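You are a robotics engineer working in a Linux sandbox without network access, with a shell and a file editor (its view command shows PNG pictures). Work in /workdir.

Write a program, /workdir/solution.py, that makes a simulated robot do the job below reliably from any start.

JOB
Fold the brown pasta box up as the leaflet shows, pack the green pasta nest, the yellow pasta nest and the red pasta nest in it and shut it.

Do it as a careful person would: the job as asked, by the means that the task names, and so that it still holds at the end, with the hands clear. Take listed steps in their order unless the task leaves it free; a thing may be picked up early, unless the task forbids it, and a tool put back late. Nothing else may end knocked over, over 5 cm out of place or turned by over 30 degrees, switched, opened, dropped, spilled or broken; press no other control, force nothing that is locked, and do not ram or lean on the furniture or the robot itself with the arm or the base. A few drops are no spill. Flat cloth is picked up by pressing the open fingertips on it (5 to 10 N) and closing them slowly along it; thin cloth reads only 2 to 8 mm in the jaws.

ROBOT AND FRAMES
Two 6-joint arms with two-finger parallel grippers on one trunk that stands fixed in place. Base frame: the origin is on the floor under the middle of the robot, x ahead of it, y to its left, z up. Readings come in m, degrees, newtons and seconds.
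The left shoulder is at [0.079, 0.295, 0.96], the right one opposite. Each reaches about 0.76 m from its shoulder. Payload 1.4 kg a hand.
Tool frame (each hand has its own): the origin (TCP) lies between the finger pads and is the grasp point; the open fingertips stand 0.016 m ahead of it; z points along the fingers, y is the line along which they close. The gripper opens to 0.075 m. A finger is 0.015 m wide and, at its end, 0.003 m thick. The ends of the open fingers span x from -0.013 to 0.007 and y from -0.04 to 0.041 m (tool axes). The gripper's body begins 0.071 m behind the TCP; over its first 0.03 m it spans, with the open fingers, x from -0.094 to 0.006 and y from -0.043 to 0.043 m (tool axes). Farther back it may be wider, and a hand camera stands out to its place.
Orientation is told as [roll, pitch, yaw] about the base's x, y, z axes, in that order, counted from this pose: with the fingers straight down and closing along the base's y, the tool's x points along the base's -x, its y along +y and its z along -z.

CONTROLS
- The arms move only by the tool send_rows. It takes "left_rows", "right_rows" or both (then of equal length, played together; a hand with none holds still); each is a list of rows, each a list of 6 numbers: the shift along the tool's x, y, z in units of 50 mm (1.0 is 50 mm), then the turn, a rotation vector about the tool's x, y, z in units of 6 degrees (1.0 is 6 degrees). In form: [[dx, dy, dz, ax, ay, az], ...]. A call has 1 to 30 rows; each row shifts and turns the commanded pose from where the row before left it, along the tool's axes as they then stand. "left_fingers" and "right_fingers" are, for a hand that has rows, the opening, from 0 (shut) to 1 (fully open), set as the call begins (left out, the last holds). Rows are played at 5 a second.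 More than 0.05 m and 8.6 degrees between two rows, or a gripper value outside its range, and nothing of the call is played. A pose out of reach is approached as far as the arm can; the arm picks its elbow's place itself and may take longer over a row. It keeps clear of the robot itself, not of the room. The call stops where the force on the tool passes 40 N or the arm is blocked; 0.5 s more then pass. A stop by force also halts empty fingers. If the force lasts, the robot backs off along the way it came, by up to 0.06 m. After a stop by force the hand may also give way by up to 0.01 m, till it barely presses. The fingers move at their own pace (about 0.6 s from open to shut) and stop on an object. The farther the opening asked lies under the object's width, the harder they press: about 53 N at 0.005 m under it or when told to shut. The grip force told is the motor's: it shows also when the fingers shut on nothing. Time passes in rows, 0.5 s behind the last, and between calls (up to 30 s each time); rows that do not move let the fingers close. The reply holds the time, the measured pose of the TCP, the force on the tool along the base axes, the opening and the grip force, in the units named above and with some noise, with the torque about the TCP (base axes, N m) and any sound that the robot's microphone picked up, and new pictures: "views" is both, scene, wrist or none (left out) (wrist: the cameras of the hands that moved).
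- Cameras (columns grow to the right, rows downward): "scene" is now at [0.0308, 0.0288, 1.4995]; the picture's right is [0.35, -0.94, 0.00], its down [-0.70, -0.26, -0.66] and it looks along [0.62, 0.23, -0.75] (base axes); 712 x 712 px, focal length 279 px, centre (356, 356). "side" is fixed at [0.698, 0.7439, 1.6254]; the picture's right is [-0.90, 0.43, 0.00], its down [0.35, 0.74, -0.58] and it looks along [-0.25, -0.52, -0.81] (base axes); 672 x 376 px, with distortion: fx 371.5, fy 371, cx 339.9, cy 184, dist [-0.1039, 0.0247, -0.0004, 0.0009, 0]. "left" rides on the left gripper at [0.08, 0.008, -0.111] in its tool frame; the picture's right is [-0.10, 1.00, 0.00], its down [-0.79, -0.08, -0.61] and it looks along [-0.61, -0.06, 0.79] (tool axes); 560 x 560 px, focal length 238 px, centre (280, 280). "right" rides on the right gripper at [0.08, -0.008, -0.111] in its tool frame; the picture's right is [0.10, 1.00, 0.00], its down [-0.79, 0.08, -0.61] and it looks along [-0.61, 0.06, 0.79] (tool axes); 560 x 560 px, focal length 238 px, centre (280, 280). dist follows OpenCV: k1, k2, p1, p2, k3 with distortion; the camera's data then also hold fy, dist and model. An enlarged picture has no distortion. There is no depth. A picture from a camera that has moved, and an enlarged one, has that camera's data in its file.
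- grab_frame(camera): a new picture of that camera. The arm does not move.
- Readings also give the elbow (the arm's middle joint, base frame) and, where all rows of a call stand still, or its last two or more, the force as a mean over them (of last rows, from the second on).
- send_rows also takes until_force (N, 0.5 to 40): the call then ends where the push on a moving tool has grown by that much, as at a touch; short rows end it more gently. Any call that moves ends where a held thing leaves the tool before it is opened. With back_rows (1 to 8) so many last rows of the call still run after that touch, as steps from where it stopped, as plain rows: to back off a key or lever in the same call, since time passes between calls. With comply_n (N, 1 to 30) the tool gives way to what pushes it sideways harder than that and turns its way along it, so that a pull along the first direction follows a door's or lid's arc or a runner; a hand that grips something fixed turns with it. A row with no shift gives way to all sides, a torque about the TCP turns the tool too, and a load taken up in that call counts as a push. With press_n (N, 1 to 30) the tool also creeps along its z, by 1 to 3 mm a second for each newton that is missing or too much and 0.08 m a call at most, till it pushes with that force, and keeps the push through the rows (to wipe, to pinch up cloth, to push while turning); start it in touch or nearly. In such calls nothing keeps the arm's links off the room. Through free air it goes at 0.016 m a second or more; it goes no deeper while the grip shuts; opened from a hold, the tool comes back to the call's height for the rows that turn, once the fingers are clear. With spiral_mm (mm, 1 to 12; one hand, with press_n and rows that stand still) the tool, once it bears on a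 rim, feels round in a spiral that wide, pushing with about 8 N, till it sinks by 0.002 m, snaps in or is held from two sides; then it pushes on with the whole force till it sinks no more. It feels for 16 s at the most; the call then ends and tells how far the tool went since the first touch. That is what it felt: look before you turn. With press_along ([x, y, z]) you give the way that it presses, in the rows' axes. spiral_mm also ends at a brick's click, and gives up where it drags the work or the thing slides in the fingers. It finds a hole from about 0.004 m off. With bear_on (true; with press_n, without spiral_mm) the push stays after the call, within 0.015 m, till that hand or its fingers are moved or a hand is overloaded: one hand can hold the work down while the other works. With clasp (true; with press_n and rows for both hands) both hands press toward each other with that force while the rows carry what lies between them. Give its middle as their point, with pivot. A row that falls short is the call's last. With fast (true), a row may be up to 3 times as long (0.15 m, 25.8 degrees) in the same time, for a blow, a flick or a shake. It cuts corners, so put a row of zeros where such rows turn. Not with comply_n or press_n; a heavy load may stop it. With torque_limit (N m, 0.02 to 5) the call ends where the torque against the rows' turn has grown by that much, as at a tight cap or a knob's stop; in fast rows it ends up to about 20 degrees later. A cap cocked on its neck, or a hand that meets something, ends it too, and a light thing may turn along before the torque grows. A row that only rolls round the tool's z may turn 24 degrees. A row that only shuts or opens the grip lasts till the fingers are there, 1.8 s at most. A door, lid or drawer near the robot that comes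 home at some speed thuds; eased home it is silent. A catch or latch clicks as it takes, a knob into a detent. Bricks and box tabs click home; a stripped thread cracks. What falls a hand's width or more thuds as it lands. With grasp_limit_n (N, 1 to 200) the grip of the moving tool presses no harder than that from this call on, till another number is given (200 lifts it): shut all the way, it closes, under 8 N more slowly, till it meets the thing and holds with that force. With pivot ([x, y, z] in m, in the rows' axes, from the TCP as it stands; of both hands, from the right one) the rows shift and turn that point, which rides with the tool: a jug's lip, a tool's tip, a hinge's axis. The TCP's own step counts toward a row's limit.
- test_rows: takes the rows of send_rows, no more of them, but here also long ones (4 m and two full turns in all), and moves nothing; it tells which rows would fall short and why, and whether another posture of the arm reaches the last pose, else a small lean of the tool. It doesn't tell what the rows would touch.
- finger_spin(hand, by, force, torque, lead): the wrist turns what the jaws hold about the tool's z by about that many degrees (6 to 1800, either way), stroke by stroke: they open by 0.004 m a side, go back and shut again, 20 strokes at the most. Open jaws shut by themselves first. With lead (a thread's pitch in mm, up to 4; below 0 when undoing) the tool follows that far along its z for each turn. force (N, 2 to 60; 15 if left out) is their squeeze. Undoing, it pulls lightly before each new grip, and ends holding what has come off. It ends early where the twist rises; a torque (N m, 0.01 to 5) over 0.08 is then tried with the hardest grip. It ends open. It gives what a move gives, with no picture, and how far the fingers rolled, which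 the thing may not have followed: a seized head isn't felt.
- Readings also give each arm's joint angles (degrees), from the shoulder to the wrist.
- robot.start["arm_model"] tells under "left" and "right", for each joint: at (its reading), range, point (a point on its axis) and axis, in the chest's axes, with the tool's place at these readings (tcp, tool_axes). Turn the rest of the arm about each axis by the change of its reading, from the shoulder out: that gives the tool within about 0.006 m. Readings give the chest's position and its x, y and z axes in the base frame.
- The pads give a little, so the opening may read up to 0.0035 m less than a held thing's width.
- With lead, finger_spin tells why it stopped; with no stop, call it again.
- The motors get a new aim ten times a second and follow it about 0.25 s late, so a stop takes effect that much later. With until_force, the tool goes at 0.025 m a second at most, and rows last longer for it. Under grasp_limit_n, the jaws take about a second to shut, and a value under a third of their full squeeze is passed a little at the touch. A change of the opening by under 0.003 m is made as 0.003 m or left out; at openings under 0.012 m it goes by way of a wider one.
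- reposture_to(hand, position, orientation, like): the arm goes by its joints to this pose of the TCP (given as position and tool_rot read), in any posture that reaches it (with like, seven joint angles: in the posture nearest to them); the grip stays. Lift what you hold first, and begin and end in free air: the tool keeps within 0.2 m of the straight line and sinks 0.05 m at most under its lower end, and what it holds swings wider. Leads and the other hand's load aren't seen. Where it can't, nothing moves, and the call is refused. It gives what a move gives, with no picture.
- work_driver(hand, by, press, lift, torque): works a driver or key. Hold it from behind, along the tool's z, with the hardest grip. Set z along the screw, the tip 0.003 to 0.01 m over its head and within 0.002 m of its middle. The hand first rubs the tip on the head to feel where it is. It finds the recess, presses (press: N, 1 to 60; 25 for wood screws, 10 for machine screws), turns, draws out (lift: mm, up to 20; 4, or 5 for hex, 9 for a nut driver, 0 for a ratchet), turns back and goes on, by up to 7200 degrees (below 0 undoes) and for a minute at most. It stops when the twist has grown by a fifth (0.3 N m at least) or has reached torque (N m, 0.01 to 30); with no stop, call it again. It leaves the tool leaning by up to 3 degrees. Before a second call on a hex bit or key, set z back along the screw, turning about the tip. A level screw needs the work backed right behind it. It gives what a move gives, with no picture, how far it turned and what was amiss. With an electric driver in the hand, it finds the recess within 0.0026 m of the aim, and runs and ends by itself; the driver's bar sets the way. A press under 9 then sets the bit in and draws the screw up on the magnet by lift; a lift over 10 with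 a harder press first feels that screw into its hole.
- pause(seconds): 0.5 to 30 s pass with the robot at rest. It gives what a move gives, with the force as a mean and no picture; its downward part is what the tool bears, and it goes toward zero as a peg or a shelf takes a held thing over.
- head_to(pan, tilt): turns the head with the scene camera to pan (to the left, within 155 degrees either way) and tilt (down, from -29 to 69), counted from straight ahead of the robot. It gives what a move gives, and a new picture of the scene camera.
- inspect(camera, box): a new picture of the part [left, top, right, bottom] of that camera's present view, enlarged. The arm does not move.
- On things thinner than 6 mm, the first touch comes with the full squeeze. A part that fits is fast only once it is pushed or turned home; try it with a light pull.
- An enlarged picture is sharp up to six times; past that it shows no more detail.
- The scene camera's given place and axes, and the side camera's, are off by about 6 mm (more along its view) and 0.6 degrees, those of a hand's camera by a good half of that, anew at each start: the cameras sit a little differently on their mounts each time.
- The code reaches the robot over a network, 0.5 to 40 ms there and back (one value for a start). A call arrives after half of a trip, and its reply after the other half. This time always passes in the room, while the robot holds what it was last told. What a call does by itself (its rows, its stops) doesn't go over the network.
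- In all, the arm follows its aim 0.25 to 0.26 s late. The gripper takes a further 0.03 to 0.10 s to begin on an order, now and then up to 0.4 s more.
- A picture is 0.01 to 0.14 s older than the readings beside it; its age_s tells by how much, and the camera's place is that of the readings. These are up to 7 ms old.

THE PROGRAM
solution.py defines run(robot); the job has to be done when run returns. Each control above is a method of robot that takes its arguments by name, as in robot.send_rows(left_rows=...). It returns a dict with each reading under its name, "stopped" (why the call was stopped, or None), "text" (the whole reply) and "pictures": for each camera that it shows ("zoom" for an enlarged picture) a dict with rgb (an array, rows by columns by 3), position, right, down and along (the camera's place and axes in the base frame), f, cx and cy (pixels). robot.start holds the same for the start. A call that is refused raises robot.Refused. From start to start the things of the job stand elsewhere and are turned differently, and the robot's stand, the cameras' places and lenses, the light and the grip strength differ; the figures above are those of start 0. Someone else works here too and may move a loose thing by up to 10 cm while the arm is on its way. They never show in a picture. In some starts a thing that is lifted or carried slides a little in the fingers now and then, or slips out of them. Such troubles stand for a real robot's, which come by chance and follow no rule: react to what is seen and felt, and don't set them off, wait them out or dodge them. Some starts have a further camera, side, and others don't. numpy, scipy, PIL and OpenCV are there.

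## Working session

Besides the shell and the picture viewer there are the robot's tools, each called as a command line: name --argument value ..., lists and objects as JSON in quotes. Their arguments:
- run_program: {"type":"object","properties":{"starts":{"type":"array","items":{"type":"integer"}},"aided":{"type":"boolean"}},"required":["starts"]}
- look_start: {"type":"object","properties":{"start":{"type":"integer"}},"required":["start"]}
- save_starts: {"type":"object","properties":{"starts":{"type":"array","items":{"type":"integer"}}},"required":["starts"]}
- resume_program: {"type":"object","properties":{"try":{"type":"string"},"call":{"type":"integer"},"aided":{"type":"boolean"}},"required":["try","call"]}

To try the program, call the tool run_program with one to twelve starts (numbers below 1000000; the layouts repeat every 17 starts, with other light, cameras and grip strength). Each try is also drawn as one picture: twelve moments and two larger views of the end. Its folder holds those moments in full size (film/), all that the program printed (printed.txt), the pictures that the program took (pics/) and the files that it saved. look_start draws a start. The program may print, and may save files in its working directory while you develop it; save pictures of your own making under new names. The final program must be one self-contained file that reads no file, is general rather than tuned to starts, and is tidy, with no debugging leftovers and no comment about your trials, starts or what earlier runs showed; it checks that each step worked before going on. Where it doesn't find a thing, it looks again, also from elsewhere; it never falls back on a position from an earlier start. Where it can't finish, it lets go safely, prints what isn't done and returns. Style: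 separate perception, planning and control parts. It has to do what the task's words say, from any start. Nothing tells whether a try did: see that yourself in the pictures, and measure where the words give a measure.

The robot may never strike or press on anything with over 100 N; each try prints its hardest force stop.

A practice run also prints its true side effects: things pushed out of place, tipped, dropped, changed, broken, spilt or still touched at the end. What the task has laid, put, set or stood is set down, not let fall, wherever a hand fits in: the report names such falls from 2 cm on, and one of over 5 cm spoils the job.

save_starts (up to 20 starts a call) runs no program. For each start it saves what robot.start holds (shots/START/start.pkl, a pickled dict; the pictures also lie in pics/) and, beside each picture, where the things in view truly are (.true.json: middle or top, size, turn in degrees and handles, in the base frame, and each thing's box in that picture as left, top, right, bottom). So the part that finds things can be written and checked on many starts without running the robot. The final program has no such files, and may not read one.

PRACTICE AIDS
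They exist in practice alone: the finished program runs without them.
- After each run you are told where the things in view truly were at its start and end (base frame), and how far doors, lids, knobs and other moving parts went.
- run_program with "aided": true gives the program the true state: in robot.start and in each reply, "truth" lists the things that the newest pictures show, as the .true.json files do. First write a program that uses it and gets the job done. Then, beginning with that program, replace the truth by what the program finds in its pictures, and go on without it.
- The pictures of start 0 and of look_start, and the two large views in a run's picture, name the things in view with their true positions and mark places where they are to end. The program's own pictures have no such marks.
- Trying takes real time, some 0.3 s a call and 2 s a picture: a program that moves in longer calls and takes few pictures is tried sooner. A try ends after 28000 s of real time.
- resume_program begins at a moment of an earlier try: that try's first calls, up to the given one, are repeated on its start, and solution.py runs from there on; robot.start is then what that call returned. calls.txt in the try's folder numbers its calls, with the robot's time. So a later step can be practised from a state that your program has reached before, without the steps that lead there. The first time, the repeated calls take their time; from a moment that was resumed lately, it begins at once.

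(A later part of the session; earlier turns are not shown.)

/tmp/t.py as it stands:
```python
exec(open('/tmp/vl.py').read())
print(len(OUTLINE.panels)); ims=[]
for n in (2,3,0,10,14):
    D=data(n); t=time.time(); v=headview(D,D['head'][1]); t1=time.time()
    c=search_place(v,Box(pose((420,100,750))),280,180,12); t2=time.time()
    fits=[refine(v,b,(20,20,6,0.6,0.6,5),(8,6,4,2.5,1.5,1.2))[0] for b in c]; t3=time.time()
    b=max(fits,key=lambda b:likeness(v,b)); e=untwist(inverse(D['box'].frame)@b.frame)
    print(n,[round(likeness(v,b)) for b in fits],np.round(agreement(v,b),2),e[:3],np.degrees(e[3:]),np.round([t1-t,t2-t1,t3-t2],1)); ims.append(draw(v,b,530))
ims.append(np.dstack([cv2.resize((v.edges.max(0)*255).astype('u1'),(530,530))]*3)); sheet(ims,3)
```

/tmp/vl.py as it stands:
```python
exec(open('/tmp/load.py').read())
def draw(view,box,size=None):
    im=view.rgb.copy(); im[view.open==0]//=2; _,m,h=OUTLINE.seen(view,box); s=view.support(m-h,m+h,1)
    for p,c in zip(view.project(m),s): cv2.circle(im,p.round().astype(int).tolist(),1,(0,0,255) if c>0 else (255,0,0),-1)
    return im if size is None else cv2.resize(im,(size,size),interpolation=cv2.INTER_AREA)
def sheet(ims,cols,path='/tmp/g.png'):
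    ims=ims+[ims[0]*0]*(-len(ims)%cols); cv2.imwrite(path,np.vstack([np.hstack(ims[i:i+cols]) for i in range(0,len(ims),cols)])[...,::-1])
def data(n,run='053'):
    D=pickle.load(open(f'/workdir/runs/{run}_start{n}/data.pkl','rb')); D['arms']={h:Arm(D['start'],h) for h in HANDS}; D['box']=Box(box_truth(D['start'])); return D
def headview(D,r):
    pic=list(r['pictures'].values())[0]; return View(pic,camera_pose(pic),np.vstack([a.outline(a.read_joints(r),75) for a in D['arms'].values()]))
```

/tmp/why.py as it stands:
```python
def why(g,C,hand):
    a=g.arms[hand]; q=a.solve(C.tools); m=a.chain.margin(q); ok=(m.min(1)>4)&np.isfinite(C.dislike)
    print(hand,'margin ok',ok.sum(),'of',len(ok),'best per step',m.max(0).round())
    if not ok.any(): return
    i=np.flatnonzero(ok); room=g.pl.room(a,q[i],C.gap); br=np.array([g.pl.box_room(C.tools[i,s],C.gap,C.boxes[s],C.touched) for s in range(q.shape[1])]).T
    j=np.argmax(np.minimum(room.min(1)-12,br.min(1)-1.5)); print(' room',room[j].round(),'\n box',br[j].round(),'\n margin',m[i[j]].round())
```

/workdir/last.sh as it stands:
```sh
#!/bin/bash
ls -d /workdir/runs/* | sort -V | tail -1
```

```bash
cd /workdir; cat dev/lab2.py dev/lab3.py
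```

```text
import pickle
np.set_printoptions(precision=1, suppress=True, linewidth=170)
_log=open('log.txt','w')
def log(*a): print(*a,file=_log,flush=True)
SHORT = {'left side': 'L', 'right side': 'R', 'left front ear': 'lf', 'right front ear': 'rf', 'left back ear': 'lb', 'right back ear': 'rb', 'front wall': 'F', 'wall top': 'T', 'inner wall': 'I', 'back wall': 'B', 'lid': 'D', 'lid flap': 'P', 'left lid wing': 'lw', 'right lid wing': 'rw'}
def angles(r):
    tr = {t['name'][16:]: t for t in r.get('truth', [])}
    a = ' '.join(f"{k}={tr[n]['now']:.0f}" for n, k in SHORT.items() if n in tr and abs(tr[n]['now']) > 0.5)
    return a + ''.join(f" |{t['centre'][0]*1000:.0f},{t['centre'][1]*1000:.0f},{t['centre'][2]*1000:.0f},{t['yaw']:.0f}" + (f" tilt {t['tilt']}" if t['tilt'] else '') for t in r.get('truth', []) if t['name'] == 'brown pasta box')
def box_truth(r):
    t = [t for t in r['truth'] if t['name'] == 'brown pasta box'][0]
    return pose([t['centre'][0]*1000, t['centre'][1]*1000, 750], turn(Z,t['yaw']))
def slim(r): return {k:v for k,v in r.items()}
import json,time
CAL={'left': ([-0.00447, 0.00674, -0.00689, -0.06468, -0.00612, 0.02893], [-17.92, 1.13, 1.13]), 'right': ([0.0122, 0.02865, -0.03072, 0.0067, 0.03364, 0.01326], [-4.06, -2.3, -1.01])}
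START=pickle.load(open('/workdir/shots/9/start.pkl','rb'))
START['truth']=json.load(open('/workdir/shots/9/pics/000_scene.true.json'))['things']
DRY=False
NAME={'lid flap':'flap','left lid wing':'left wing','right lid wing':'right wing'}
def V(*a): return np.array(a,float)
class Lab(Rig):
    def __init__(s,robot,known={}):
        Rig.__init__(s,robot,START)
        for h in HANDS:
            a=s.arms[h]; a.offsets=np.array(CAL[h][0]); a.shift=np.array(CAL[h][1])
            a.offsets=a.offsets-a.sag(a.solve(pose([350,100 if h=='left' else -50,850],turn(Y,-15)@DOWN)))
        s.box=Box(box_truth(START),known); s.looked=False; s.rec=[]; s.tag=''; s.pl=Planner(s.arms,750)
        s.pl.things=[Block(s.box.frame@pose((255,0,0),turn(Y,12)),rectangle(0,150,-100,450),0,280),Block(s.box.frame,rectangle(-151,-41,-515,-235),0,33)]
        F0=s.box.frame; s.pl.free=lambda c,b: min(bl.distance(c).min() for bl in s.pl.things)>15 and place(inverse(F0),b)[:,0].min()>-185 and place(inverse(F0),c)[:,0].min()>-200
        s.track()
    def save(s): pickle.dump(s.rec,open('rec.pkl','wb'))
    def track(s,dry={},r=None):
        if DRY: s.box=s.box.folded(dry); return
        r=r or s.reply
        for t in r.get('truth',[]):
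            n=t['name'][16:]; n=NAME.get(n,n)
            if t['name']=='brown pasta box': s.box=s.box.at(box_truth(r))
            elif t['name'].startswith('brown pasta box') and n in PANELS: s.box=s.box.folded({n:t['now']})
    def sync(s,up=8):
        for h in HANDS:
            q=s.read(h); T=s.arms[h].chain.forward(q); T[2,3]+=up; q=s.arms[h].chain.solve(T); e=Rotation.from_matrix(T[:3,:3]*[-1,1,-1]).as_euler('xyz',degrees=True)
            s.reply=s.robot.reposture_to(hand=h,position=(T[:3,3]/1000).tolist(),orientation=e.tolist(),like=np.degrees(np.insert(q,2,0)).tolist()); s.aims[h]=q
    def go(s,paths,pace=STEADY,gaps=None,**kw):
        ok=s.play(paths,pace,gaps,**kw); DRY or s.track(); s.rec.append((dict(s.aims),{k:v for k,v in s.reply.items()}))
        for l in s.reply['text'].split('\n'):
            if 'sound' in l or 'click' in l or 'heard' in l: log('   !!',l[:150])
        if not ok:
            log('STOP',str(s.reply['stopped'])[:70]); s.save()
            if 'left the tool' not in str(s.reply['stopped']): raise Trouble('stop')
    def pt(s,h,spot): return place(inverse(s.box.frame)@s.tool(h),spot)
    def F(s,h,spot): return s.box.frame[:3,:3].T@s.push(h,spot)
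    def say(s,tag,*ks):
        f=lambda v,k=1:','.join(f'{x:.{k}f}' for x in v)
        log(tag,*[f"{k.hand[0]} p={f(s.pt(k.hand,k.spot))} F={f(s.F(k.hand,k.spot),0)}/{s.reply[k.hand+'_contact_force'][2]:.0f} g={s.gap(k.hand):.0f}" for k in ks],angles(s.reply))
    def travel(s,h,q,gap):
        o=other(h); a=s.arms[h]; beside=np.vstack([s.arms[o].outline(x,s.gap(o)) for x in (s.joints(o),s.aims[o])])
        way=s.pl.route(h,s.joints(h),q,max(gap,s.gap(h)),s.box,beside)
        if way is None:
            for x in (s.joints(h),q): log('ROUTE',s.pl.room(a,x[None],gap),s.pl.box_room(a.tool(x[None]),gap,s.box),apart(a.outline(x[None],gap),beside),a.chain.margin(x),np.degrees(x))
            raise Trouble('no route '+h)
        s.go({h:a.aim(way[1:])},FAST,{h:gap},grasp_limit_n=200)
    def reach(s,k,by): s.travel(k.hand,k.arm.solve(pose(by)@k.tools[0]),k.gap)
    def shift(s,h,by,pace=STEADY,gap=None):
        a=s.arms[h]; q=s.joints(h); s.go({h:[a.aim(q),a.aim(a.solve(pose(by)@a.tool(q)))]},pace,None if gap is None else {h:gap})
    def park(s,*hs):
        for h in hs or HANDS: s.travel(h,s.arms[h].REST,s.gap(h))
    def hold(s,k):
        s.reach(k,10*Z); s.go({k.hand:[*k.aims(0),k.aims()[-1]]},8); s.say('hold',k)
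    def describe(s,tag,ks):
        if ks is None: raise Trouble('no plan '+tag)
        for k in ks:
            T=inverse(s.box.frame)@k.tools[0]; log('PLAN',tag,k.hand,f'{k.cost:.2f}','at',place(T,k.spot).round(),'z',(T[:3,2]*100).round(),'x',(T[:3,0]*100).round())
        return ks
    def look(s,p=(0,0,30),half=70,cam='scene'):
        if cam=='scene' and not s.looked:
            d=s.box.frame[:3,3]-[30,0,1500]; s.looked=s.robot.head_to(pan=float(np.degrees(np.arctan2(d[1],d[0]))),tilt=60)['pictures']['scene']
        pic=s.looked if cam=='scene' else START['pictures']['side']
        c=place(inverse(camera_pose(pic)),place(s.box.frame,p)); u,v=pic['f']*c[:2]/c[2]+[pic['cx'],pic['cy']]
        r=s.robot.inspect(camera=cam,box=[int(u-half),int(v-half),int(u+half),int(v+half)]); s.track(r=r); return r
    def state(s): log('STATE',s.reply['t'],{k:round(v) for k,v in s.box.angles.items() if abs(v)>0.5},s.box.frame[:2,3],round(np.degrees(np.arctan2(s.box.frame[1,0],s.box.frame[0,0]))))
def shapes(box,name,angs): return [box.folded({name:a}) for a in angs]
def both(g,hold,k,idx,pace=6,shift=(0,0,0),load=1,**kw):
    f=k.forces[idx]*load*[1,1,0]*0.7
    g.go({k.hand:k.aims(load,shift)[idx],hold.hand:hold.arm.aim(hold.joints[[-1]*len(f)],hold.forces[0]-f,hold.spot)},pace,**kw)
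def touch(g,hold,k):
    out=unit(k.forces[0]*[-1,-1,0]); a=k.arm; h=k.hand; low=foremost(k.tools[:1,:3,:3],-Z)[0]
    g.reach(k,out*12+Z*12)
    q=a.solve(pose(out*11)@k.tools[0]); g.go({h:a.aim(q,-9*Z,k.spot)},SLOW); dz=place(g.tool(h),low)[2]-750; g.say(f'down dz={dz:.1f}',k)
    g.go({h:a.aim(a.solve(pose(Z*dz)@k.tools[0]),-4*Z-8*out,k.spot)},SLOW); g.say('edge',k)
    both(g,hold,k,[0],8,Z*dz); g.say('load',k); return dz
def nudge(g,hold,k,top):
    out=unit(k.forces[0]*[-1,-1,0]); n=len(k.tools)
    for attempt in range(5):
        dz=touch(g,hold,k); p0=place(g.tool(k.hand),k.spot)
        both(g,hold,k,list(range(1,n)),6,Z*dz); g.say('lift',k); slip=(place(g.tool(k.hand),k.spot)-p0-k.points[-1]+k.points[0])@-out
        both(g,hold,k,[n-1],12,Z*dz+out*12,0); g.say(f'off slip={slip:.0f}',k)
        if slip<15 or DRY: break
    g.track(top); return dz
NL={-14:0,-7:0.3,0:0.8}
def away(g,k,by,top=None):
    a=k.arm; g.go({k.hand:a.aim(a.solve(pose(by)@g.tool(k.hand)))},STEADY)
def side(g,name,hands=HANDS):
    sx=np.sign(PANELS[name].crease[0]); pts=[(sx*139.5,y,abs(y)/100) for y in (-35,0,35)]; fam=[n for n in PANELS if n.startswith(name[:4]) and 'wing' not in n]
    A=np.array([0,0,4,8,13,18,24,30.]); N=pushing(shapes(g.box,name,A),name,pts,[0]*8,[-5,1,4,6,7.5,8.5,9,9],[16]*8,{0:0,6:0},fam)
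    A=np.array([8,8,18,28,40,52,64,76]); M=np.interp(A,[8,28,62,76],[0,.42,.42,.3])
    P=pushing(shapes(g.box,name,A),name,pts,[5.5]*8,M/0.046,np.interp(A,[10,50,76],[9,6,4])*(np.arange(len(A))>0),{0:0.4,8:0.1,16:0},fam)
    A=np.array([35,50,65,80,95,110,125,140.]); S=pushing(shapes(g.box,name,A),name,pts,[15]*8,np.interp(A,[50,90,130,140],[0,.14,.16,.25])/0.035,[0]*8,{0:0.1,8:0,16:0},fam)
    H=pressing(shapes(g.box,name,[0,140]),'base',[(-sx*x,y,abs(x-10)/150) for x in (-10,20,50) for y in (-45,0,45)],-24*Z)
    hold,k1,k2,k3=g.describe(name,g.pl.pair(H,[N,P,S],hands)); out=unit(k1.forces[0]*[-1,-1,0]); dz=-2
    g.stage(hold)
    if g.box.angles[name]<5: dz=nudge(g,hold,k1,{name:8})
    if g.box.angles[name]<5: raise Trouble('not cracked')
    if g.box.angles[name]<33:
        g.reach(k2,out*7+Z*(dz+3)); g.go({k2.hand:k2.aims(0,Z*dz+out*5)[0]},SLOW); g.say('ready',k2)
        for idx in ([0,1],[2,3,4],[5,6,7]): both(g,hold,k2,idx,6,Z*dz); g.say('break',k2)
        both(g,hold,k2,[5,4],14,Z*dz+out*12,0); g.track({name:42})
    g.reach(k3,out*7); both(g,hold,k3,list(range(8)),10,Z*dz); g.say('set',k3)
    g.reply=g.robot.pause(seconds=4); g.say('wait',k3)
    both(g,hold,k3,[6,5,4,3,2,1],14,Z*dz,0); g.say('rest',k3); g.track({name:80}); g.shift(hold.hand,12*Z); g.look(); g.state()
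def ear(g,name,top=152,hands=HANDS,first=True):
    p=PANELS[name]; sx=np.sign(p.crease[0]); sy=np.sign(p.crease[1]); b=g.box.folded({p.parent:88}); pt=(sx*100,sy*(73.2+42))
    A=np.linspace(0,80,7); S1=sweeping(shapes(b,name,A),name,pt,16,np.interp(A,[0,25,60,80],[0,3,3,1]),4)
    A=np.linspace(45 if first else 75,top,9); S2=sweeping(shapes(b,name,A),name,pt,19,np.interp(A,[45,80,160],[0,1,2.5]),10)
    H=pressing(shapes(g.box,name,[0,top]),'base',[(x,y,0) for x in (-45,0,45) for y in (-40,0,40)]+[(x,y*-sy,0.1) for x in (-45,0,45) for y in (110,160) if first],-12*Z)
    hold,k,k2=g.describe(name,g.pl.pair(H,[S1 if first else S2,S2],hands)); out=g.box.frame[:3,0]*sx
    g.stage(hold,k)
    if first:
        g.reach(k,out*16)
        for idx in ([0,1,2],[3,4],[5,6]): both(g,hold,k,idx,8,-2*Z); g.say('ear',k)
        both(g,hold,k,[5,4,3,2],14,-2*Z,0); g.say('rest',k); g.track({name:42})
    g.reach(k2,-10*unit(k2.forces[1]))
    for idx in ([0,1,2,3,4],[5,6],[7,8]): both(g,hold,k2,idx,8,-2*Z); g.say('ear',k2)
    g.reply=g.robot.pause(seconds=3); g.say('wait',k2)
    both(g,hold,k2,[7,6,5,4,3,2],14,-2*Z,0); g.say('rest',k2); g.track({name:88}); g.shift(k.hand,55*Z,FAST); g.shift(hold.hand,12*Z); g.look(); g.state()
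def stage(g,hold,*ks):
    o=other(hold.hand)
    if apart(g.arms[o].outline(g.joints(o),g.gap(o)),hold.outline())<15: g.park(o)
    g.hold(hold)
Lab.stage=stage
def slide(g,to,hands=HANDS,press=8):
    by=V(*to,750)-g.box.frame[:3,3]; boxes=[g.box.at(pose(by*t)@g.box.frame) for t in np.linspace(0,1,5)]
    k=g.describe('slide',[g.pl.single(pressing(boxes,'base',[(x,y,np.hypot(x,y-30)/100) for x in (-30,0,30) for y in (-30,0,30)],-press*Z+0.55*(press+.5)*unit(by)),hands)])[0]
    o=other(k.hand)
    if apart(g.arms[o].outline(g.joints(o),g.gap(o)),k.outline())<15: g.park(o)
    g.reach(k,10*Z); g.go({k.hand:[k.aims(0)[0],k.arm.aim(k.joints[0],-press*Z,k.spot)]},8); g.say('on',k); g.go({k.hand:k.aims()},STEADY); g.say('slid',k)
    left=(k.points[-1]-place(g.tool(k.hand),k.spot))*[1,1,0]; log('left',left)
    if np.linalg.norm(left)>5: g.go({k.hand:k.aims(1,left)[-1]},STEADY); g.say('slid',k)
    g.go({k.hand:k.arm.aim(g.joints(k.hand),-press*Z/2,k.spot)}); g.shift(k.hand,14*Z)
    if DRY: g.box=boxes[-1]
    g.look(); g.state()
def front(box,FTI): return [box.folded({'front wall':f,'wall top':t,'inner wall':i}) for f,t,i in FTI]
def jaws(g,h,gap,limit=200,rest=1): g.go({h:[g.aims[h]]},gaps={h:gap},rest=rest,grasp_limit_n=limit)
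def roll(g,A,fz,cam=False):
    B=front(g.box,A+[(90,80,56)]); R=rolling(B,'inner wall',-131.1-39,-np.array(fz+[4])[:,None]*Z,62)
    H=pressing(front(g.box,[(50,0,0),(90,90,0)]),'base',[(x,y,abs(x)/150) for x in (-30,0,30) for y in (50,100,140)],-14*Z)
    hold,k=g.describe('roll',g.pl.pair(H,[R])); out=-g.box.frame[:3,1]; dz=-1
    g.stage(hold); g.reach(k,out*10+Z*5)
    for i in range(len(B)): both(g,hold,k,[i],6,Z*dz); g.say(f'roll {B[i].angles["front wall"]:.0f},{B[i].angles["wall top"]:.0f},{B[i].angles["inner wall"]:.0f}',k)
    return hold,k
class Spot:
    def __init__(s,hand,spot=(0,0,16)): s.hand,s.spot=hand,V(*spot)
def multi(box,names,rows): return [box.folded(dict(zip(names,r))) for r in rows]
LID=['back wall','lid','flap']; LIDFAM=LID+['left wing','right wing']
def polar_way(box,rows):
    """rows: r, phi, lean, force along the arc, force inward, B, D"""
    r,phi,lean,ft,fr,B,D=np.array(rows,float).T; out=np.c_[cosd(phi),sind(phi)]; up=np.c_[-sind(phi),cosd(phi)]
    return tracing(multi(box,LID[:2],zip(B,D)),out*r[:,None]+[76.5,0],lean,up*ft[:,None]-out*fr[:,None],-1,LIDFAM,(-30,0,30))
def edge_way(box,rows,depth=9):
    """rows: B, D, P, lean"""
    boxes=multi(box,LID,[r[:3] for r in rows]); path=[]; F=[]
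    for b,(B,D,P,lean) in zip(boxes,rows):
        f=inverse(box.frame)@b.panel('flap' if P<70 else 'lid'); e=place(f,(0,308.5 if P<70 else 268,0)); fing=V(0,-sind(lean),-cosd(lean))
        p=e+depth*(fing if fing@f[:3,2]<0 else -f[:3,1]); path.append(p[1:]); r=unit(p[1:]-[76.5,0]); F.append(0.6*V(-r[1],r[0]))
    return tracing(boxes,path,[r[3] for r in rows],F,-1,LIDFAM,(-30,0,30))
def back_ways(box):
    P=box.angles['flap']
    if P<35: W=edge_way(box,[(0,0,P,30),(5,3,P+2,33),(11,8,P+4,37),(19,15,P+6,40),(28,24,P+8,41),(38,32,P+8,41),(50,32,P+8,40),(62,30,P+8,38),(75,28,P+8,35),(88,26,P+8,32)])
    else: W=edge_way(box,[(b,d,P+5,l) for b,d,l in ((1,1,30),(12,4,36),(24,6,41),(36,8,41),(48,10,41),(59,12,40),(70,14,38),(80,17,35),(90,22,32))])
    H=pressing([box,box.folded({'back wall':88,'lid':27})],'base',[(x,y,abs(x)/150) for x in (-60,-30,0,30,60) for y in (-40,-25)],-16*Z)
    return H,[W]
def lid_hold(box,name,top,pts,force):
    flat=box.folded({'back wall':0,'lid':0}); return pressing([box,flat,flat.folded({name:top})],'lid',pts,-force*Z)
def wing_ways(box,name):
    now=box; sx=np.sign(PANELS[name].crease[0]); pts=[(sx*126.3,y,abs(y-210)/100) for y in (190,210,232)]; fam=[name]; box=box.folded({'back wall':0,'lid':0})
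    A=np.array([0,0,4,8,13,18,23,28.]); N=pushing(shapes(box,name,A),name,pts,[0]*8,[-6,1,2,3,4,5.3,6.5,7.6],[17]*8,NL,fam)
    A=np.array([9,9,18,28,40,52,64,76]); M=np.interp(A,[9,28,62,76],[0,.37,.37,.26])
    P=pushing(shapes(box,name,A),name,pts,[5.5]*8,M/0.038,np.interp(A,[10,50,76],[10,7,4])*(np.arange(len(A))>0),{0:0.4,8:0.1,16:0},fam)
    A=np.array([35,50,68,86,104,122,140,157.]); S=pushing(shapes(box,name,A),name,pts,[10]*8,np.interp(A,[50,90,140,160],[0,4,6,8]),[0]*8,{0:0.1,8:0,16:0},fam)
    H=lid_hold(now,name,150,[(-sx*x,y,abs(x-10)/150) for x in (-10,20,50) for y in (160,195,230)],24)
    return H,[N,P,S]
def flap_ways(box):
    now=box; name='flap'; pts=[(x,308.5,abs(x)/150) for x in (-35,0,35)]; fam=[name]; box=box.folded({'back wall':0,'lid':0})
    A=np.array([0,0,4,8,15,24,33,42.]); N=pushing(shapes(box,name,A),name,pts,[0]*8,[-6,1,1.3,1.7,2.6,3.7,4.7,5.3],[14,14,14,14,14,13,12,10],NL,fam)
    A=np.array([15,15,30,46,63,80,98,116.]); P=pushing(shapes(box,name,A),name,pts,[7]*8,[0,0,2,4,4.5,4,3,3],[0,4,4,3,2,0,0,0],{0:0.4,8:0.1,16:0},fam)
    H=lid_hold(now,name,100,[(x,y,abs(x)/150+(205-y)/200) for x in (-35,0,35) for y in (160,180,205)],20)
    return H,[N,P]
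def back(g,lay=True):
    hold,k2=g.describe('back',g.pl.pair(*back_ways(g.box))); out=g.box.frame[:3,1]; n=len(k2.tools)
    g.stage(hold); dz=-1
    g.reach(k2,out*20+Z*3); g.go({k2.hand:k2.aims(0,out*15)[0]},SLOW); g.say('ready',k2); dz=0
    for idx in ([0],[1,2],[3],[4],[5],[6,7],[8,9]) if lay else ([0,1],[2,3],[4,5],[6,7],[8]): both(g,hold,k2,idx,8 if idx[0]<5 else 12,Z*dz); g.say('raise',k2)
    if not lay: g.reply=g.robot.pause(seconds=4)
    both(g,hold,k2,[n-2,n-3,n-4,n-5],16,Z*dz+out*10,0); g.track({'back wall':45,'lid':20}); g.shift(k2.hand,out*40); g.look((0,130,0),90); g.say('rest',k2)
    if lay:
        if g.box.angles['back wall']<30: raise Trouble('back')
        B=g.box.angles['back wall']; k=g.describe('lay',[g.pl.single(pressing(multi(g.box,LID,[(B*t,g.box.angles['lid']*t,0) for t in np.linspace(1,0,5)]),'lid',[(x,y,abs(x)/100+(y-170)/200) for x in (-30,0,30) for y in (170,190,220)],-4*Z),[k2.hand],hold.outline())])[0]
        g.reach(k,12*Z); g.go({k.hand:k.aims()},STEADY); g.say('laid',k); g.reply=g.robot.pause(seconds=4); g.go({k.hand:k.aims(0)[::-1]},STEADY); g.shift(k.hand,15*Z); g.track({'back wall':12}); g.say('rest',k)
    g.shift(hold.hand,12*Z); g.look((0,130,0),90); g.state()
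def wing(g,name):
    hold,k1,k2,k3=g.describe(name,g.pl.pair(*wing_ways(g.box,name))); out=unit(k1.forces[0]*[-1,-1,0]); up={n:g.box.angles[n] for n in LID[:2]}
    g.stage(hold); g.box=g.box.folded({'back wall':0,'lid':0}); fr=g.box.frame
    dz=nudge(g,hold,k1,{name:9})
    if g.box.angles[name]<5: raise Trouble('not cracked')
    g.reach(k2,out*7+Z*(dz+3)); g.go({k2.hand:k2.aims(0,Z*dz+out*5)[0]},SLOW); g.say('ready',k2)
    for idx in ([0,1],[2,3,4],[5,6,7]): both(g,hold,k2,idx,6,Z*dz); g.say('break',k2)
    both(g,hold,k2,[5,4],14,Z*dz+out*12,0); g.track({name:42})
    g.reach(k3,out*7); both(g,hold,k3,list(range(8)),10,Z*dz); g.say('set',k3)
    g.reply=g.robot.pause(seconds=4); g.say('wait',k3)
    both(g,hold,k3,[6,5,4,3,2,1],14,Z*dz,0); g.say('rest',k3); g.track({name:88}); g.shift(k3.hand,60*Z,FAST); g.go({hold.hand:hold.aims(0,12*Z)[::-1]}); g.track(up); g.look((0,130,0),90); g.state()
def flap(g,first):
    H,W=flap_ways(g.box); hold,k2=g.describe('flap',g.pl.pair(H,W[:1] if first else W[1:])); out=g.box.frame[:3,1]; up={n:g.box.angles[n] for n in LID[:2]}
    g.stage(hold); g.box=g.box.folded({'back wall':0,'lid':0}); dz=-2
    if first: nudge(g,hold,k2,{'flap':18})
    else:
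        g.reach(k2,out*7+Z*(dz+3)); g.go({k2.hand:k2.aims(0,Z*dz+out*5)[0]},SLOW); g.say('ready',k2)
        for idx in ([0,1],[2,3,4],[5,6,7]): both(g,hold,k2,idx,6,Z*dz); g.say('break',k2)
        both(g,hold,k2,[6,5,4,3],14,Z*dz+out*12,0); g.say('rest',k2); g.track({'flap':60})
    g.shift(k2.hand,40*Z,FAST); g.go({hold.hand:hold.aims(0,12*Z)[::-1]}); g.track(up); g.look((0,130,0),90); g.state()
TRAY={'left side':89,'right side':89,'left front ear':90,'right front ear':90,'left back ear':84,'right back ear':82,'front wall':90,'wall top':78,'inner wall':102}
def lug(g,to,yaw,name='front wall',hands=HANDS):
    goal=pose((*to,750),turn(Z,yaw)); boxes=[g.box.at(between(g.box.frame,goal,t)) for t in np.linspace(0,1,5)]; p=PANELS[name]
    C=pinching(boxes,name,(p.crease+p.outward*38)[:2],-p.outward[:2],range(-45,46,9),32)
    if name=='front wall': C.tools[...,:3,3]+=3.3*np.array([b.frame[:3,1] for b in boxes]); C.touched+=['inner wall','wall top']
    k=g.describe('lug',[g.pl.single(C,hands)])[0]; o=other(k.hand)
    if apart(g.arms[o].outline(g.joints(o),g.gap(o)),k.outline())<15: g.park(o)
    g.reach(k,-35*k.tools[0,:3,2]); g.go({k.hand:k.aims()[0]}); jaws(g,k.hand,0,12,5); g.say('grip',k)
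    g.go({k.hand:k.aims()},STEADY); g.say('moved',k); jaws(g,k.hand,32,rest=2)
    if DRY: g.box=boxes[-1]
    g.shift(k.hand,-40*k.tools[-1,:3,2]); g.look(); g.state()
TRAY|={'wall top':92,'inner wall':87}
def tracing(boxes,path,leans,forces,sign,touched,alongs=(0,),extra={0:0},spins=(-90,-70,70,90)):
    """path: (y,z) in the box frame; fingers point toward sign*y."""
    F=boxes[0].frame; ahead=F[:3,1]*sign; path=np.array(path,float); forces=np.array(forces,float)
    x,more,tilt,spin=grid(alongs,list(extra),range(-36,37,12),spins)
    R=slanted(ahead,more[:,None]+np.array(leans,float),tilt[:,None],spin[:,None])
    spots=foremost(R[:,len(path)//2],ahead-0.3*Z)
    tips=place(F,np.c_[0*path[:,0],path])+x[:,None,None]*F[:3,0]
    T=held_at(tips,R,spots[:,None]); T[...,2,3]+=np.maximum(0,F[2,3]+2-place(T,CORNERS)[...,2].min(-1))
    return Choices(T,spots,np.c_[0*forces[:,0],forces]@F[:3,:3].T,0,np.abs(x)/100+np.array([extra[m] for m in more])+(tilt/50)**2+0.3*cosd(spin),boxes,touched)
def on_lid(box,rows):
    """rows: B, D, u, normal force, force up the lid"""
    boxes=multi(box,LID[:2],[r[:2] for r in rows]); fr=[inverse(box.frame)@b.panel('lid') for b in boxes]
    return boxes,[place(f,(0,124.7+r[2],0))[1:] for f,r in zip(fr,rows)],[(f[:3,2]*r[3]+f[:3,1]*r[4])[1:] for f,r in zip(fr,rows)]

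def flap_set(g,top=172):
    box=g.box.folded({'back wall':0,'lid':0}); name='flap'; pts=[(x,308.5,abs(x)/150) for x in (-35,0,35)]; up={n:g.box.angles[n] for n in LID[:2]}
    A=np.linspace(40,top,8); S=pushing(shapes(box,name,A),name,pts,[12]*8,np.interp(A,[50,90,140,160,175],[0,2.5,3,5,12]),[0]*8,{0:0.1,8:0,16:0},[name,'lid'])
    H=lid_hold(g.box,name,150,[(x,y,abs(x)/150) for x in (-35,0,35) for y in (135,150)],14)
    hold,k=g.describe('set',g.pl.pair(H,[S])); g.stage(hold); g.box=box; out=box.frame[:3,1]
    g.reach(k,out*12)
    for idx in ([0,1,2,3],[4,5],[6,7]): both(g,hold,k,idx,10,-2*Z); g.say('set',k)
    g.reply=g.robot.pause(seconds=6); g.say('wait',k)
    both(g,hold,k,[6,5,4,3,2],14,-2*Z,0); g.say('rest',k); g.track({name:100}); g.shift(k.hand,60*Z,FAST); g.go({hold.hand:hold.aims(0,12*Z)[::-1]}); g.track(up); g.look((0,130,0),90); g.state()
def shut(g,u=120):
    rows=[(b,d,g.box.angles['flap'],l) for b,d,l in ((42,4,36),(56,7,36),(70,10,34),(82,14,32),(90,22,28),(90,36,22),(90,50,16),(90,62,12),(90,72,10),(90,80,10),(90,90,10))]
    W=edge_way(g.box,rows,18); W.forces=W.forces*2
    H=pressing([g.box,g.box.folded({'back wall':90,'lid':24})],'base',[(x,y,abs(x)/150) for x in (-60,-30,0,30,60) for y in (-40,-25)],-12*Z)
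    k=g.pl.single(W,['left']); hold=g.pl.single(H,['right'],Stroke(k.arm,k.tools[:5],k.spot,k.forces[:5],0).outline()); g.describe('shut',[hold,k]); g.stage(hold); g.reach(k,g.box.frame[:3,1]*15)
    for idx in ([0,1],[2,3],[4]): both(g,hold,k,idx,12); g.say('shut',k)
    g.shift(hold.hand,60*Z-25*g.box.frame[:3,1]); g.shift(hold.hand,20*Z-90*g.box.frame[:3,1],FAST)
    for i in range(5,len(rows)): g.go({k.hand:k.aims()[i]},10); g.say('shut',k)
    return hold,k
def hooking(box,rows,gap=0):
    """rows: B, D, steepness, force"""
    boxes=multi(box,LID[:2],[r[:2] for r in rows]); F=box.frame; steep=V(*[r[2] for r in rows]); spot=V(-22,0,-1.2)
    sign,more,tilt,spin=grid((1,-1),(-10,0,10,20),range(-36,37,12),(-20,0,20)); nu=more[:,None]+steep
    R=slanted(F[:3,1],np.where(sign[:,None]>0,nu-47,nu-133),tilt[:,None],spin[:,None]+90*(1-sign[:,None])); tips=np.array([place(b.panel('lid'),(0,268.5,0)) for b in boxes])
    f=np.array([r[3]*unit(place(F,(0,10,0))-t) for r,t in zip(rows,tips)])
    return Choices(held_at(tips,R,spot),spot,f,gap,(more/20)**2+(tilt/50)**2+(spin/35)**2,boxes,LIDFAM)
def hook(g):
    rows=[(42,6,55,0),(54,8,57,.5),(66,10,60,1),(78,13,63,1.5),(90,18,66,2),(90,32,69,2),(90,46,72,2),(90,58,76,2),(90,70,81,2),(90,78,85,2),(90,85,88,2)]
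    C=hooking(g.box,rows)
    if DRY: exec(open('/tmp/why.py').read(),globals()); why(g,C,'right'); why(g,C,'left')
    k=g.describe('hook',[g.pl.single(C)])[0]; g.park(other(k.hand)); g.reach(k,g.box.frame[:3,1]*10+10*Z)
    for i in range(len(rows)): g.go({k.hand:k.aims()[i]},10); g.say('hook',k)
    return k
def shut_ways(box):
    B0,D0,P0=[box.angles[n] for n in LID]
    rows=[(b,d,u,f,0) for b,d,u,f in ((B0-4,D0-3,100,0),(56,8,90,1),(70,10,80,1.5),(82,13,72,2),(90,20,68,3),(90,34,66,4),(90,48,65,5),(90,64,63,4.5),(90,69,62,6),(90,74,61,11),(90,80,60,16),(90,86,60,16),(90,90,60,12))]
    boxes,path,F=on_lid(box,rows); boxes=[b.folded({'flap':max(P0,100*(b.angles['lid']>65))}) for b in boxes]
    W=tracing(boxes,path,[50,46,42,40,38,37,36,35,35,35,34,31,28],F,-1,LIDFAM,(0,),{0:0},(-90,90)); W.gap=75
    R=W.tools[:,0,:3,:3]; off=np.sign(R[:,:,1]@-box.frame[:3,1])[:,None]*37.5*Y; W.tools=W.tools@pose(-off)[:,None]; W.spots=W.spots+off
    H=tracing([box.folded({'back wall':90,'lid':d}) for d in (30,50,64)],[(-79,35)]*3,[0]*3,[(1.5,0)]*3,1,['front wall','wall top'],(0,),{8:0.2,16:0.1,24:0,32:0,40:0.1},range(-135,136,45))
    T=[(62,P0-2,0),(62,66,1),(62,80,2),(62,95,3.5),(63,108,4.5),(67,108,4.5),(69,107,4.5),(69,107,4.5)]
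    boxes=multi(box,LID,[(90,d,p) for d,p,_ in T]); frs=[inverse(box.frame)@b.panel('flap') for b in boxes]
    K=tracing(boxes,[place(fr,(0,308.5,0))[1:]-[0,7] for fr in frs],[0]*8,[(t[2],0) for t in T],1,['flap','wall top','front wall','inner wall','lid'],(0,),{0:0,5:0.05,10:0.4},(-100,-90,-80,80,90,100))
    return H,W,K
def shut2(g):
    H,W,K=shut_ways(g.box)
    if DRY: exec(open('/tmp/why.py').read(),globals()); why(g,H,'right'); why(g,K,'right'); why(g,W,'left')
    k,hold,t=g.describe('shut',g.pl.pair(W,[H,K])); y=g.box.frame[:3,1]
    g.reach(hold,-12*y); g.go({hold.hand:hold.aims(0)[0]},SLOW); g.reach(k,y*10-5*Z)
    for idx in ([0,1,2],[3,4],[5,6],[7]): g.go({k.hand:k.aims()[idx],hold.hand:hold.aims()[[0]*len(idx)]},10); g.say('shut',k,hold)
    g.track({'back wall':90,'lid':62}); g.reach(t,-12*y)
    for i,j in zip(range(8),(7,7,7,7,7,8,9,10)): g.go({t.hand:t.aims()[i],k.hand:k.aims()[j]},6); g.say('tuck',k,t)
    g.go({k.hand:k.aims()[11]},SLOW); g.say('more',k,t); g.look((0,-30,50),50); g.shift(t.hand,-30*y+5*Z); g.say('out',k)
    for j in (12,): g.go({k.hand:k.aims()[j]},SLOW); g.say('down',k)
    return t,k
```

```bash
cd /workdir; for f in e7 e8 e9 e10 e11 e12 e13 e19 e20 e22 collect dry; do echo "## $f"; cat dev/$f.py; done; cat /tmp/load.py; cat show.sh lid.sh mk.sh
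```

```text
## e7
def run(robot):
    g=Lab(robot)
    for h in HANDS: g.sync(h,g.parkq(h))
    h='left'; o='right'; n='R'; d=V(1,0,0); O=d*91.5+V(0,15,1.3); ax=np.cross(d,Z); lean=12; g.dz[h]=-1.5
    R=turn(ax,-lean)@pointing(-Z,-ax)@turn(Y,-18); sy=-np.sign(R[:,1]@d); sp=(5,sy*2.5,16)
    hold(g,o,(-50,0),toward(g,o,(-50,0),25),N=15)
    def dirs(th): return d*cosd(th)+Z*sind(th), -d*sind(th)+Z*cosd(th)
    def P(th,sl=9):
        u,n=dirs(th); u2,_=dirs(max(th,97-lean)); return O+u*48-n*1.3-u2*sl
    def C(t,M): return g.C(h,P(t),R,sp,dirs(t)[1]*M/0.04)
    g.over(h,P(55),R,sp,0); th=55
    for top,wait in ((130,0),(130,10),(130,30),(150,0),(165,0),(178,0),(178,10)):
        g.go(h,[C(x,np.interp(x,[70,120],[0,0.15])) for x in np.linspace(th,top,9)],8); g.say(f'top{top} M={g.F(h,sp)@dirs(top)[1]*0.04:.2f}',(h,sp))
        if wait: g.reply=robot.pause(seconds=wait); g.say(f' waited {wait}',(h,sp))
        if top==178: g.look((60,0,10),50)
        g.go(h,[C(x,0) for x in np.linspace(top,th,9)],12); g.say('   rest',(h,sp))
    for i in range(3): g.reply=robot.pause(seconds=10); g.say('later')
    g.park(h); unhold(g,o); g.park(o); g.look(); g.say('end'); g.save()
## e8
def run(robot):
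    g=Lab(robot); g.sync(); g.park()
    for n in ('left side','right side'):
        try: side(g,n)
        except Trouble as e: log('TROUBLE',e); g.park()
    g.save()
## e9
def run(robot):
    g=Lab(robot,{'left side':42,'right side':79}); g.sync(); g.look()
    try:
        side(g,'left side')
        ear(g,'left front ear')
        slide(g,(345,130))
        ear(g,'right front ear')
        ear(g,'right back ear')
        slide(g,(445,75))
        ear(g,'left back ear')
    except Trouble as e: log('TROUBLE',e)
    g.park(); g.look(); g.state(); g.save()
## e10
KN={'left side':71,'right side':75,'left front ear':81,'right front ear':80,'left back ear':85,'right back ear':82}
def front(box,FTI): return [box.folded({'front wall':f,'wall top':t,'inner wall':i}) for f,t,i in FTI]
def run(robot):
    g=Lab(robot,KN); g.box=g.box.at(pose((402,99,750),turn(Z,46))); g.sync(); g.look()
    fam=['front wall','wall top','inner wall']; pts=[(x,-178,abs(x)/100) for x in (-15,0,15)]
    try:
        A=[(0,0,0),(0,0,0),(2,1,1),(4,2.5,2),(8,5,4.5),(14,9,8),(22,14,13),(32,18,16),(45,18,16)]
        N=pushing(front(g.box,A),'inner wall',pts,[0]*9,[-5,1,2,3,4,5.5,6.5,7,7],[11,11,11,11,10,8,6,4,2],{0:0,6:0},fam)
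        A=[(18,0,0),(18,0,0),(26,7,6),(36,14,12),(46,16,14),(58,16,14),(72,10,9),(90,6,5)]
        P=pushing(front(g.box,A),'inner wall',pts,[10]*8,[0,0,3,5.5,6,6,4,2.5],[0,2,2,2,0,0,0,0],{16:0.1,24:0},fam)
        H=pressing(front(g.box,[(0,0,0),(90,0,0)]),'base',[(x,y,abs(x)/150) for x in (-30,0,30) for y in (30,50)],-24*Z)
        hold,k1,k2=g.describe('front',g.pl.pair(H,[N,P])); out=-g.box.frame[:3,1]
        g.stage(hold)
        dz=nudge(g,hold,k1,{'front wall':18})
        g.reach(k2,out*9+Z*(dz+3)); g.go({k2.hand:k2.aims(0,Z*dz+out*5)[0]},SLOW); g.say('ready',k2)
        for idx in ([0,1],[2],[3],[4],[5],[6],[7]): both(g,hold,k2,idx,6,Z*dz); g.say('break',k2)
        g.look(cam='side',half=50)
        for d in (10,20,30,40,50): both(g,hold,k2,[7],6,Z*(dz-d*0.3)-out*d); g.say('on',k2)
        g.look(cam='side',half=50); g.look()
        both(g,hold,k2,[7,6,5,4,3,2],14,Z*dz+out*12,0); g.say('rest',k2); g.track({'front wall':55}); g.shift(hold.hand,12*Z)
    except Trouble as e: log('TROUBLE',e)
    g.park(); g.look(); g.state(); g.save()
## e11
KN={'left side':78,'right side':79,'left front ear':82,'right front ear':80,'left back ear':85,'right back ear':82,'front wall':55,'wall top':50,'inner wall':5}
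def run(robot):
    g=Lab(robot,KN); g.box=g.box.at(pose((402,99,750),turn(Z,46))); g.sync()
    try:
        A=[(55,50,5),(72,50,5),(86,52,5),(90,58,6),(90,68,8),(90,78,10),(90,86,14),(89,70,10),(89,86,14),(88,70,10),(88,86,14),(88,82,28),(89,80,42)]
        hold,k=roll(g,A,[0,0,1,2,3,3,4,3,4,3,4,6,6]); h=k.hand
        if g.pt(h,k.spot)[2]<33 or DRY:
            jaws(g,h,36); g.say('jaws',k)
            both(g,hold,k,[len(A)],6,-7*Z,0); g.say('down',k)
            jaws(g,h,20); g.say('jaws',k)
            jaws(g,h,0,15,5); g.say('squeeze15',k)
            jaws(g,h,0,30,5); g.say('squeeze30',k)
            g.look(cam='side',half=50)
            jaws(g,h,30,rest=2); g.say('open',k)
        g.track({'front wall':90,'wall top':90,'inner wall':90}); g.shift(k.hand,70*Z); g.shift(hold.hand,12*Z)
        g.park()
    except Trouble as e: log('TROUBLE',e)
    g.look(); g.state(); g.save()
## e12
def run(robot):
    g=Lab(robot); h='right'; k=Spot(h); a=g.arms[h]
    try:
        g.sync(0)
        jaws(g,h,28); g.say('28',k)
        T=g.tool(h); low=foremost(T[None,:3,:3],-Z)[0]*[1,0,1]; k.spot=low; p=g.pt(h,low)
        to=place(g.box.frame,(p[0],-64,2.6)); q=a.solve(pose(to-place(T,low))@T)
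        g.go({h:a.aim(q,-6*Z,low)},SLOW); g.say('down',k)
        for lim in (10,20,30,45):
            jaws(g,h,0,lim,6); g.say(f'squeeze{lim} {g.reply["right_grip_force"]}',k)
            if g.box.angles['inner wall']+g.box.angles['wall top']>178: break
        g.look(cam='side',half=50)
        jaws(g,h,30,rest=2); g.say('open',k)
        g.shift(k.hand,70*Z); g.say('up',k); g.shift('left',12*Z)
        g.park()
    except Trouble as e: log('TROUBLE',e)
    g.look(); g.state(); g.save()
## e13
def run(robot):
    g=Lab(robot,TRAY); g.box=g.box.at(pose((402,99,750),turn(Z,46))); g.sync()
    try:
        C=pressing([g.box],'base',[(0,-73,0)],-25*Z); C.tools[...,2,3]+=50; C.touched=list(PANELS)
        k=g.describe('top',[g.pl.single(C)])[0]
        g.reach(k,10*Z)
        for l in (0.2,0.5,1): g.go({k.hand:k.aims(l)},SLOW,rest=2); g.say('top',k)
        g.shift(k.hand,20*Z); g.say('off',k)
        slide(g,(500,20))
        back(g)
    except Trouble as e: log('TROUBLE',e)
    g.look((0,130,0),90); g.state(); g.save()
## e19
def now(g,n): return [t['now'] for t in g.reply['truth'] if t['name'].endswith(n)][0] if not DRY else 0
def run(robot):
    g=Lab(robot,TRAY|{'left back ear':96,'right back ear':97}); g.box=g.box.at(pose((504,18,750),turn(Z,45))); g.sync(); g.look((0,130,0),90)
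    try:
        for name,tn,pt,lean,rad,top in (('right wing','right lid wing',(126.3,210,0),-8,14,9.5),('left wing','left lid wing',(-126.3,210,0),-14,14,9.5),('flap','lid flap',(0,308.5,0),-10,10,5)):
            box=g.box; A=np.r_[0,np.arange(0,44,4.)]
            H=lid_hold(box,name,20,[(x,y,0) for x in (-50,-25,0,25,50) for y in (160,195)],24)
            N=pushing(shapes(box,name,A),name,[pt],[0]*len(A),np.r_[-7,np.interp(A[1:],[0,20],[1,top])],[rad]*len(A),{lean:0},[name,'lid'])
            hold,k=g.describe(name,g.pl.pair(H,[N])); g.stage(hold); out=unit(k.forces[0]*[-1,-1,0]); dz=touch(g,hold,k); rec=[]; p0=g.pt(k.hand,k.spot)
            for i in range(1,len(A)):
                both(g,hold,k,[i],5,Z*dz); rec.append(f"{now(g,tn):.1f}/{(g.pt(k.hand,k.spot)-p0)[2]:.1f}")
                if i>3 and now(g,tn)<A[i]/2-2 and not DRY: break
            both(g,hold,k,[i],12,Z*dz+out*10,0); g.shift(k.hand,40*Z); g.shift(hold.hand,12*Z)
            log('CREEP',name,lean,rad,*rec,'rest',now(g,tn))
    except Trouble as e: log('TROUBLE',e)
    g.save()
## e20
def run(robot):
    g=Lab(robot); g.sync(0); out=[]
    pic=robot.head_to(pan=10,tilt=50)['pictures']['scene']; eye=V(*pic['position'])*1000
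    g.park('right'); a=g.arms['left']; p=V(420,120,1020); v=unit(eye-p)
    Rs=Rotation.random(4000,random_state=1).as_matrix(); Q=a.solve(pose(p+Rs[:,:,2]*70,Rs)); ok=(a.chain.margin(Q)>8)&(Rs[:,2,2]<0.3)
    for ax,gap in ((0,0),(0,75),(1,0)):
        i=np.argmax(np.where(ok,Rs[:,:,ax]@v if ax==0 else np.abs(Rs[:,:,ax]@v),-2)); q=Q[i]; log(np.degrees(q),Rs[i,:,ax]@v)
        g.go({'left':a.aim(q)},FAST,{'left':gap},rest=2)
        c=place(inverse(camera_pose(pic)),p); u,vv=pic['f']*c[:2]/c[2]+[pic['cx'],pic['cy']]
        r=robot.inspect(camera='scene',box=[int(u-70),int(vv-70),int(u+70),int(vv+70)])
        if not DRY: out.append((r['pictures']['zoom'],g.tool('left'),g.joints('left'),gap))
    pickle.dump(out,open('shape.pkl','wb'))
## e22
KN=TRAY|{'left back ear':96,'right back ear':97,'flap':53,'left wing':95,'right wing':90,'back wall':43,'lid':7}
def run(robot):
    g=Lab(robot,KN); g.box=g.box.at(pose((504,19,750),turn(Z,45))); g.sync(); g.look((0,130,0),90)
    try:
        g.park()
        t,k=shut2(g); y=g.box.frame[:3,1]
        for f in (10,20): g.go({k.hand:k.arm.aim(k.joints[-1],-f*Z,k.spot)},SLOW,rest=3); g.say('press',k)
        g.look((0,0,30),70); g.park(t.hand)
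        g.reply=robot.pause(seconds=5); g.shift(k.hand,80*Z+40*y); g.look((0,0,30),70); g.say('off',k); g.reply=robot.pause(seconds=20); g.say('off',k)
    except Trouble as e: log('TROUBLE',e)
    g.save()
## collect
def run(robot):
    g=Lab.__new__(Lab); Rig.__init__(g,robot,robot.start); g.rec=[]; g.looked=True; g.pl=Planner(g.arms,750); g.box=Box(box_truth(robot.start)); g.track=lambda *a,**k:None
    g.pl.things=[Block(g.box.frame@pose((255,0,0),turn(Y,12)),rectangle(0,150,-100,450),0,280)]
    out={'start':{k:v for k,v in robot.start.items() if k!='pictures'}|{'pictures':{h:{k:v for k,v in robot.start['pictures'][h].items() if k!='rgb'} for h in HANDS}},'views':[],'head':[]}
    g.park()
    r=robot.head_to(pan=3,tilt=56); pic=r['pictures']['scene']; out['head'].append(r)
    for p,half in (((0,60,0),330),((0,-330,0),200),((0,-50,0),560)):
        c=place(inverse(camera_pose(pic)),place(g.box.frame,p)); u,v=pic['f']*c[:2]/c[2]+[pic['cx'],pic['cy']]; half=half*pic['f']/c[2]
        u,v=np.clip([u,v],half,711-half); out['head'].append(robot.inspect(camera='scene',box=[int(u-half),int(v-half),int(u+half),int(v+half)]))
    for h in HANDS:
        o=other(h)
        for q in g.pl.lookouts(h,g.box,12,g.arms[o].outline(g.joints(o),75)):
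            g.travel(h,q,75); out['views'].append((h,g.aims[h],robot.grab_frame(camera=h)))
        g.park(h)
    out['head'].append(robot.inspect(camera='scene',box=[150,150,600,600]))
    pickle.dump(out,open('data.pkl','wb'))
## dry
import os,sys; os.chdir('/tmp')
exec(compile(open('/workdir/solution.py').read(),'solution.py','exec'))
DRY=True
class Fake:
    def __init__(s):
        s.start=dict(START); s.r=dict(START,stopped=None,text=''); s.a={h:Arm(START,h) for h in HANDS}; s.T={h:s.a[h].read_pose(START) for h in HANDS}
    def out(s,dt):
        s.r=dict(s.r,t=s.r['t']+dt)
        for h,T in s.T.items(): s.r[h+'_position']=T[:3,3]/1000; s.r[h+'_tool_rot']=Rotation.from_matrix(T[:3,:3]*[-1,1,-1]).as_euler('xyz',degrees=True)
        return s.r
    def reposture_to(s,hand,position,orientation,like): s.T[hand]=s.a[hand].read_pose({hand+'_position':position,hand+'_tool_rot':orientation}); return s.out(1)
    def send_rows(s,**k):
        for h in HANDS:
            for r in k.get(h+'_rows',[]): s.T[h]=s.T[h]@twist(np.array(r)*np.r_[[50]*3,[np.radians(6)]*3]); n=len(k[h+'_rows'])
            if h+'_fingers' in k: s.r[h+'_finger_gap']=k[h+'_fingers']*0.075
        return s.out(0.5+0.2*n)
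    def head_to(s,**k): return dict(s.out(1),pictures=START['pictures'])
    def inspect(s,**k): return s.out(0)
    grab_frame=inspect
    def pause(s,seconds): return s.out(seconds)
f=Fake()
if len(sys.argv)>1:
    for h in HANDS: f.T[h]=f.a[h].chain.forward(Arm.REST)
    f.start=f.out(0)
try: run(f)
finally: print('dry t',f.r['t']); os.system("grep -a NEAR /tmp/log.txt | head -20; echo last: $(tail -1 /tmp/log.txt | cut -c1-100)")
import pickle,time,os,glob,sys
os.chdir('/tmp')
for f in sorted(glob.glob('/workdir/src/[a-y]_*.py'))+['/workdir/dev/lab2.py','/workdir/dev/lab3.py']: exec(compile(open(f).read(),f,'exec'))
DRY=True
class _R: start=START
def lab(known={}): return Lab(_R,known)
#!/bin/bash
grep -av PLAN $(/workdir/last.sh)/log.txt | sed 's/ |[0-9,]*$//' | sed -E "${1:-s/xxx//}" | cut -c1-${W:-170} | head -${N:-60}
#!/bin/bash
N=${N:-80} /workdir/show.sh "s/ (L|R|lf|rf|T|I)=[0-9]+//g;s/'(front wall|wall top|inner wall|(left|right) (side|front ear))': [0-9]+,? ?//g;s/ F=89//"
#!/bin/sh
cat src/[a-y]_*.py dev/lab2.py dev/lab3.py "$@" > solution.py
```

```bash
cd /workdir; python3 - <<'E'
import pickle
D=pickle.load(open('runs/053_start2/data.pkl','rb'))
print([list(r.keys()) for r in D['head'][:2]]); print(list(D['views'][0][2].keys())); print(D['views'][0][2]['text'][:600]); print({k:(v if k!='rgb' else v.shape) for k,v in D['head'][1]['pictures']['zoom'].items()}); print({k:(v if k!='rgb' else v.shape) for k,v in list(D['views'][0][2]['pictures'].values())[0].items()})
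E
sed -i "s/a.read_joints(r),75) for a in/a.read_joints(D['head'][0]),75) for a in/" /tmp/vl.py; python3 /tmp/t.py
```

```text
[['stopped', 'text', 't', 'left_position', 'left_tool_rot', 'left_contact_force', 'left_torque', 'left_finger_gap', 'left_grip_force', 'left_joint angles', 'left_elbow', 'right_position', 'right_tool_rot', 'right_contact_force', 'right_torque', 'right_finger_gap', 'right_grip_force', 'right_joint angles', 'right_elbow', 'chest position', 'chest axes', 'head pan, tilt', 'truth', 'pictures'], ['stopped', 'text', '2.60 times; it has an f, cx and cy of its own', 'truth', 'pictures']]
['stopped', 'text', 'taken', 'truth', 'pictures']
taken
{'position': array([0.0282, 0.0039, 1.4896]), 'right': array([ 0.0529, -0.9986,  0.    ]), 'down': array([-0.8277, -0.0438, -0.5594]), 'along': array([ 0.5586,  0.0296, -0.8289]), 'f': 817.0, 'cx': 535.3, 'cy': 144.2, 'age_s': 0.107, 'rgb': (712, 712, 3)}
{'position': array([0.5514, 0.1172, 0.9679]), 'right': array([ 0.6924, -0.7207, -0.0351]), 'down': array([-0.5683, -0.5747,  0.5889]), 'along': array([-0.4445, -0.3879, -0.8075]), 'f': 238.4, 'cx': 280.0, 'cy': 280.0, 'age_s': 0.112, 'rgb': (560, 560, 3)}
1001
2 [982, 483, 109] [   0.5 2089.8] [-3.8  4.1  8.6] [ 0.2 -0.2 -0.5] [0.4 3.8 0.1]
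3 [1680, 876, 876] [   0.5 3298.3] [-11.5  -0.3  -5.5] [ 0.2  0.2 -0. ] [0.4 3.8 0.1]
0 [1406, 636, 79] [   0.5 2879.1] [4.6 4.1 3.1] [ 0.5 -0.5  0.8] [0.4 3.9 0.1]
10 [1285, 620, 290] [   0.4 3207.1] [-3.9 -7.   3.7] [ 0.6  0.6 -0. ] [0.3 3.8 0.1]
14 [921, 411, 146] [   0.5 1888.7] [10.  -2.8  0.6] [-0.4 -0.5  0.4] [0.4 3.8 0.1]
```

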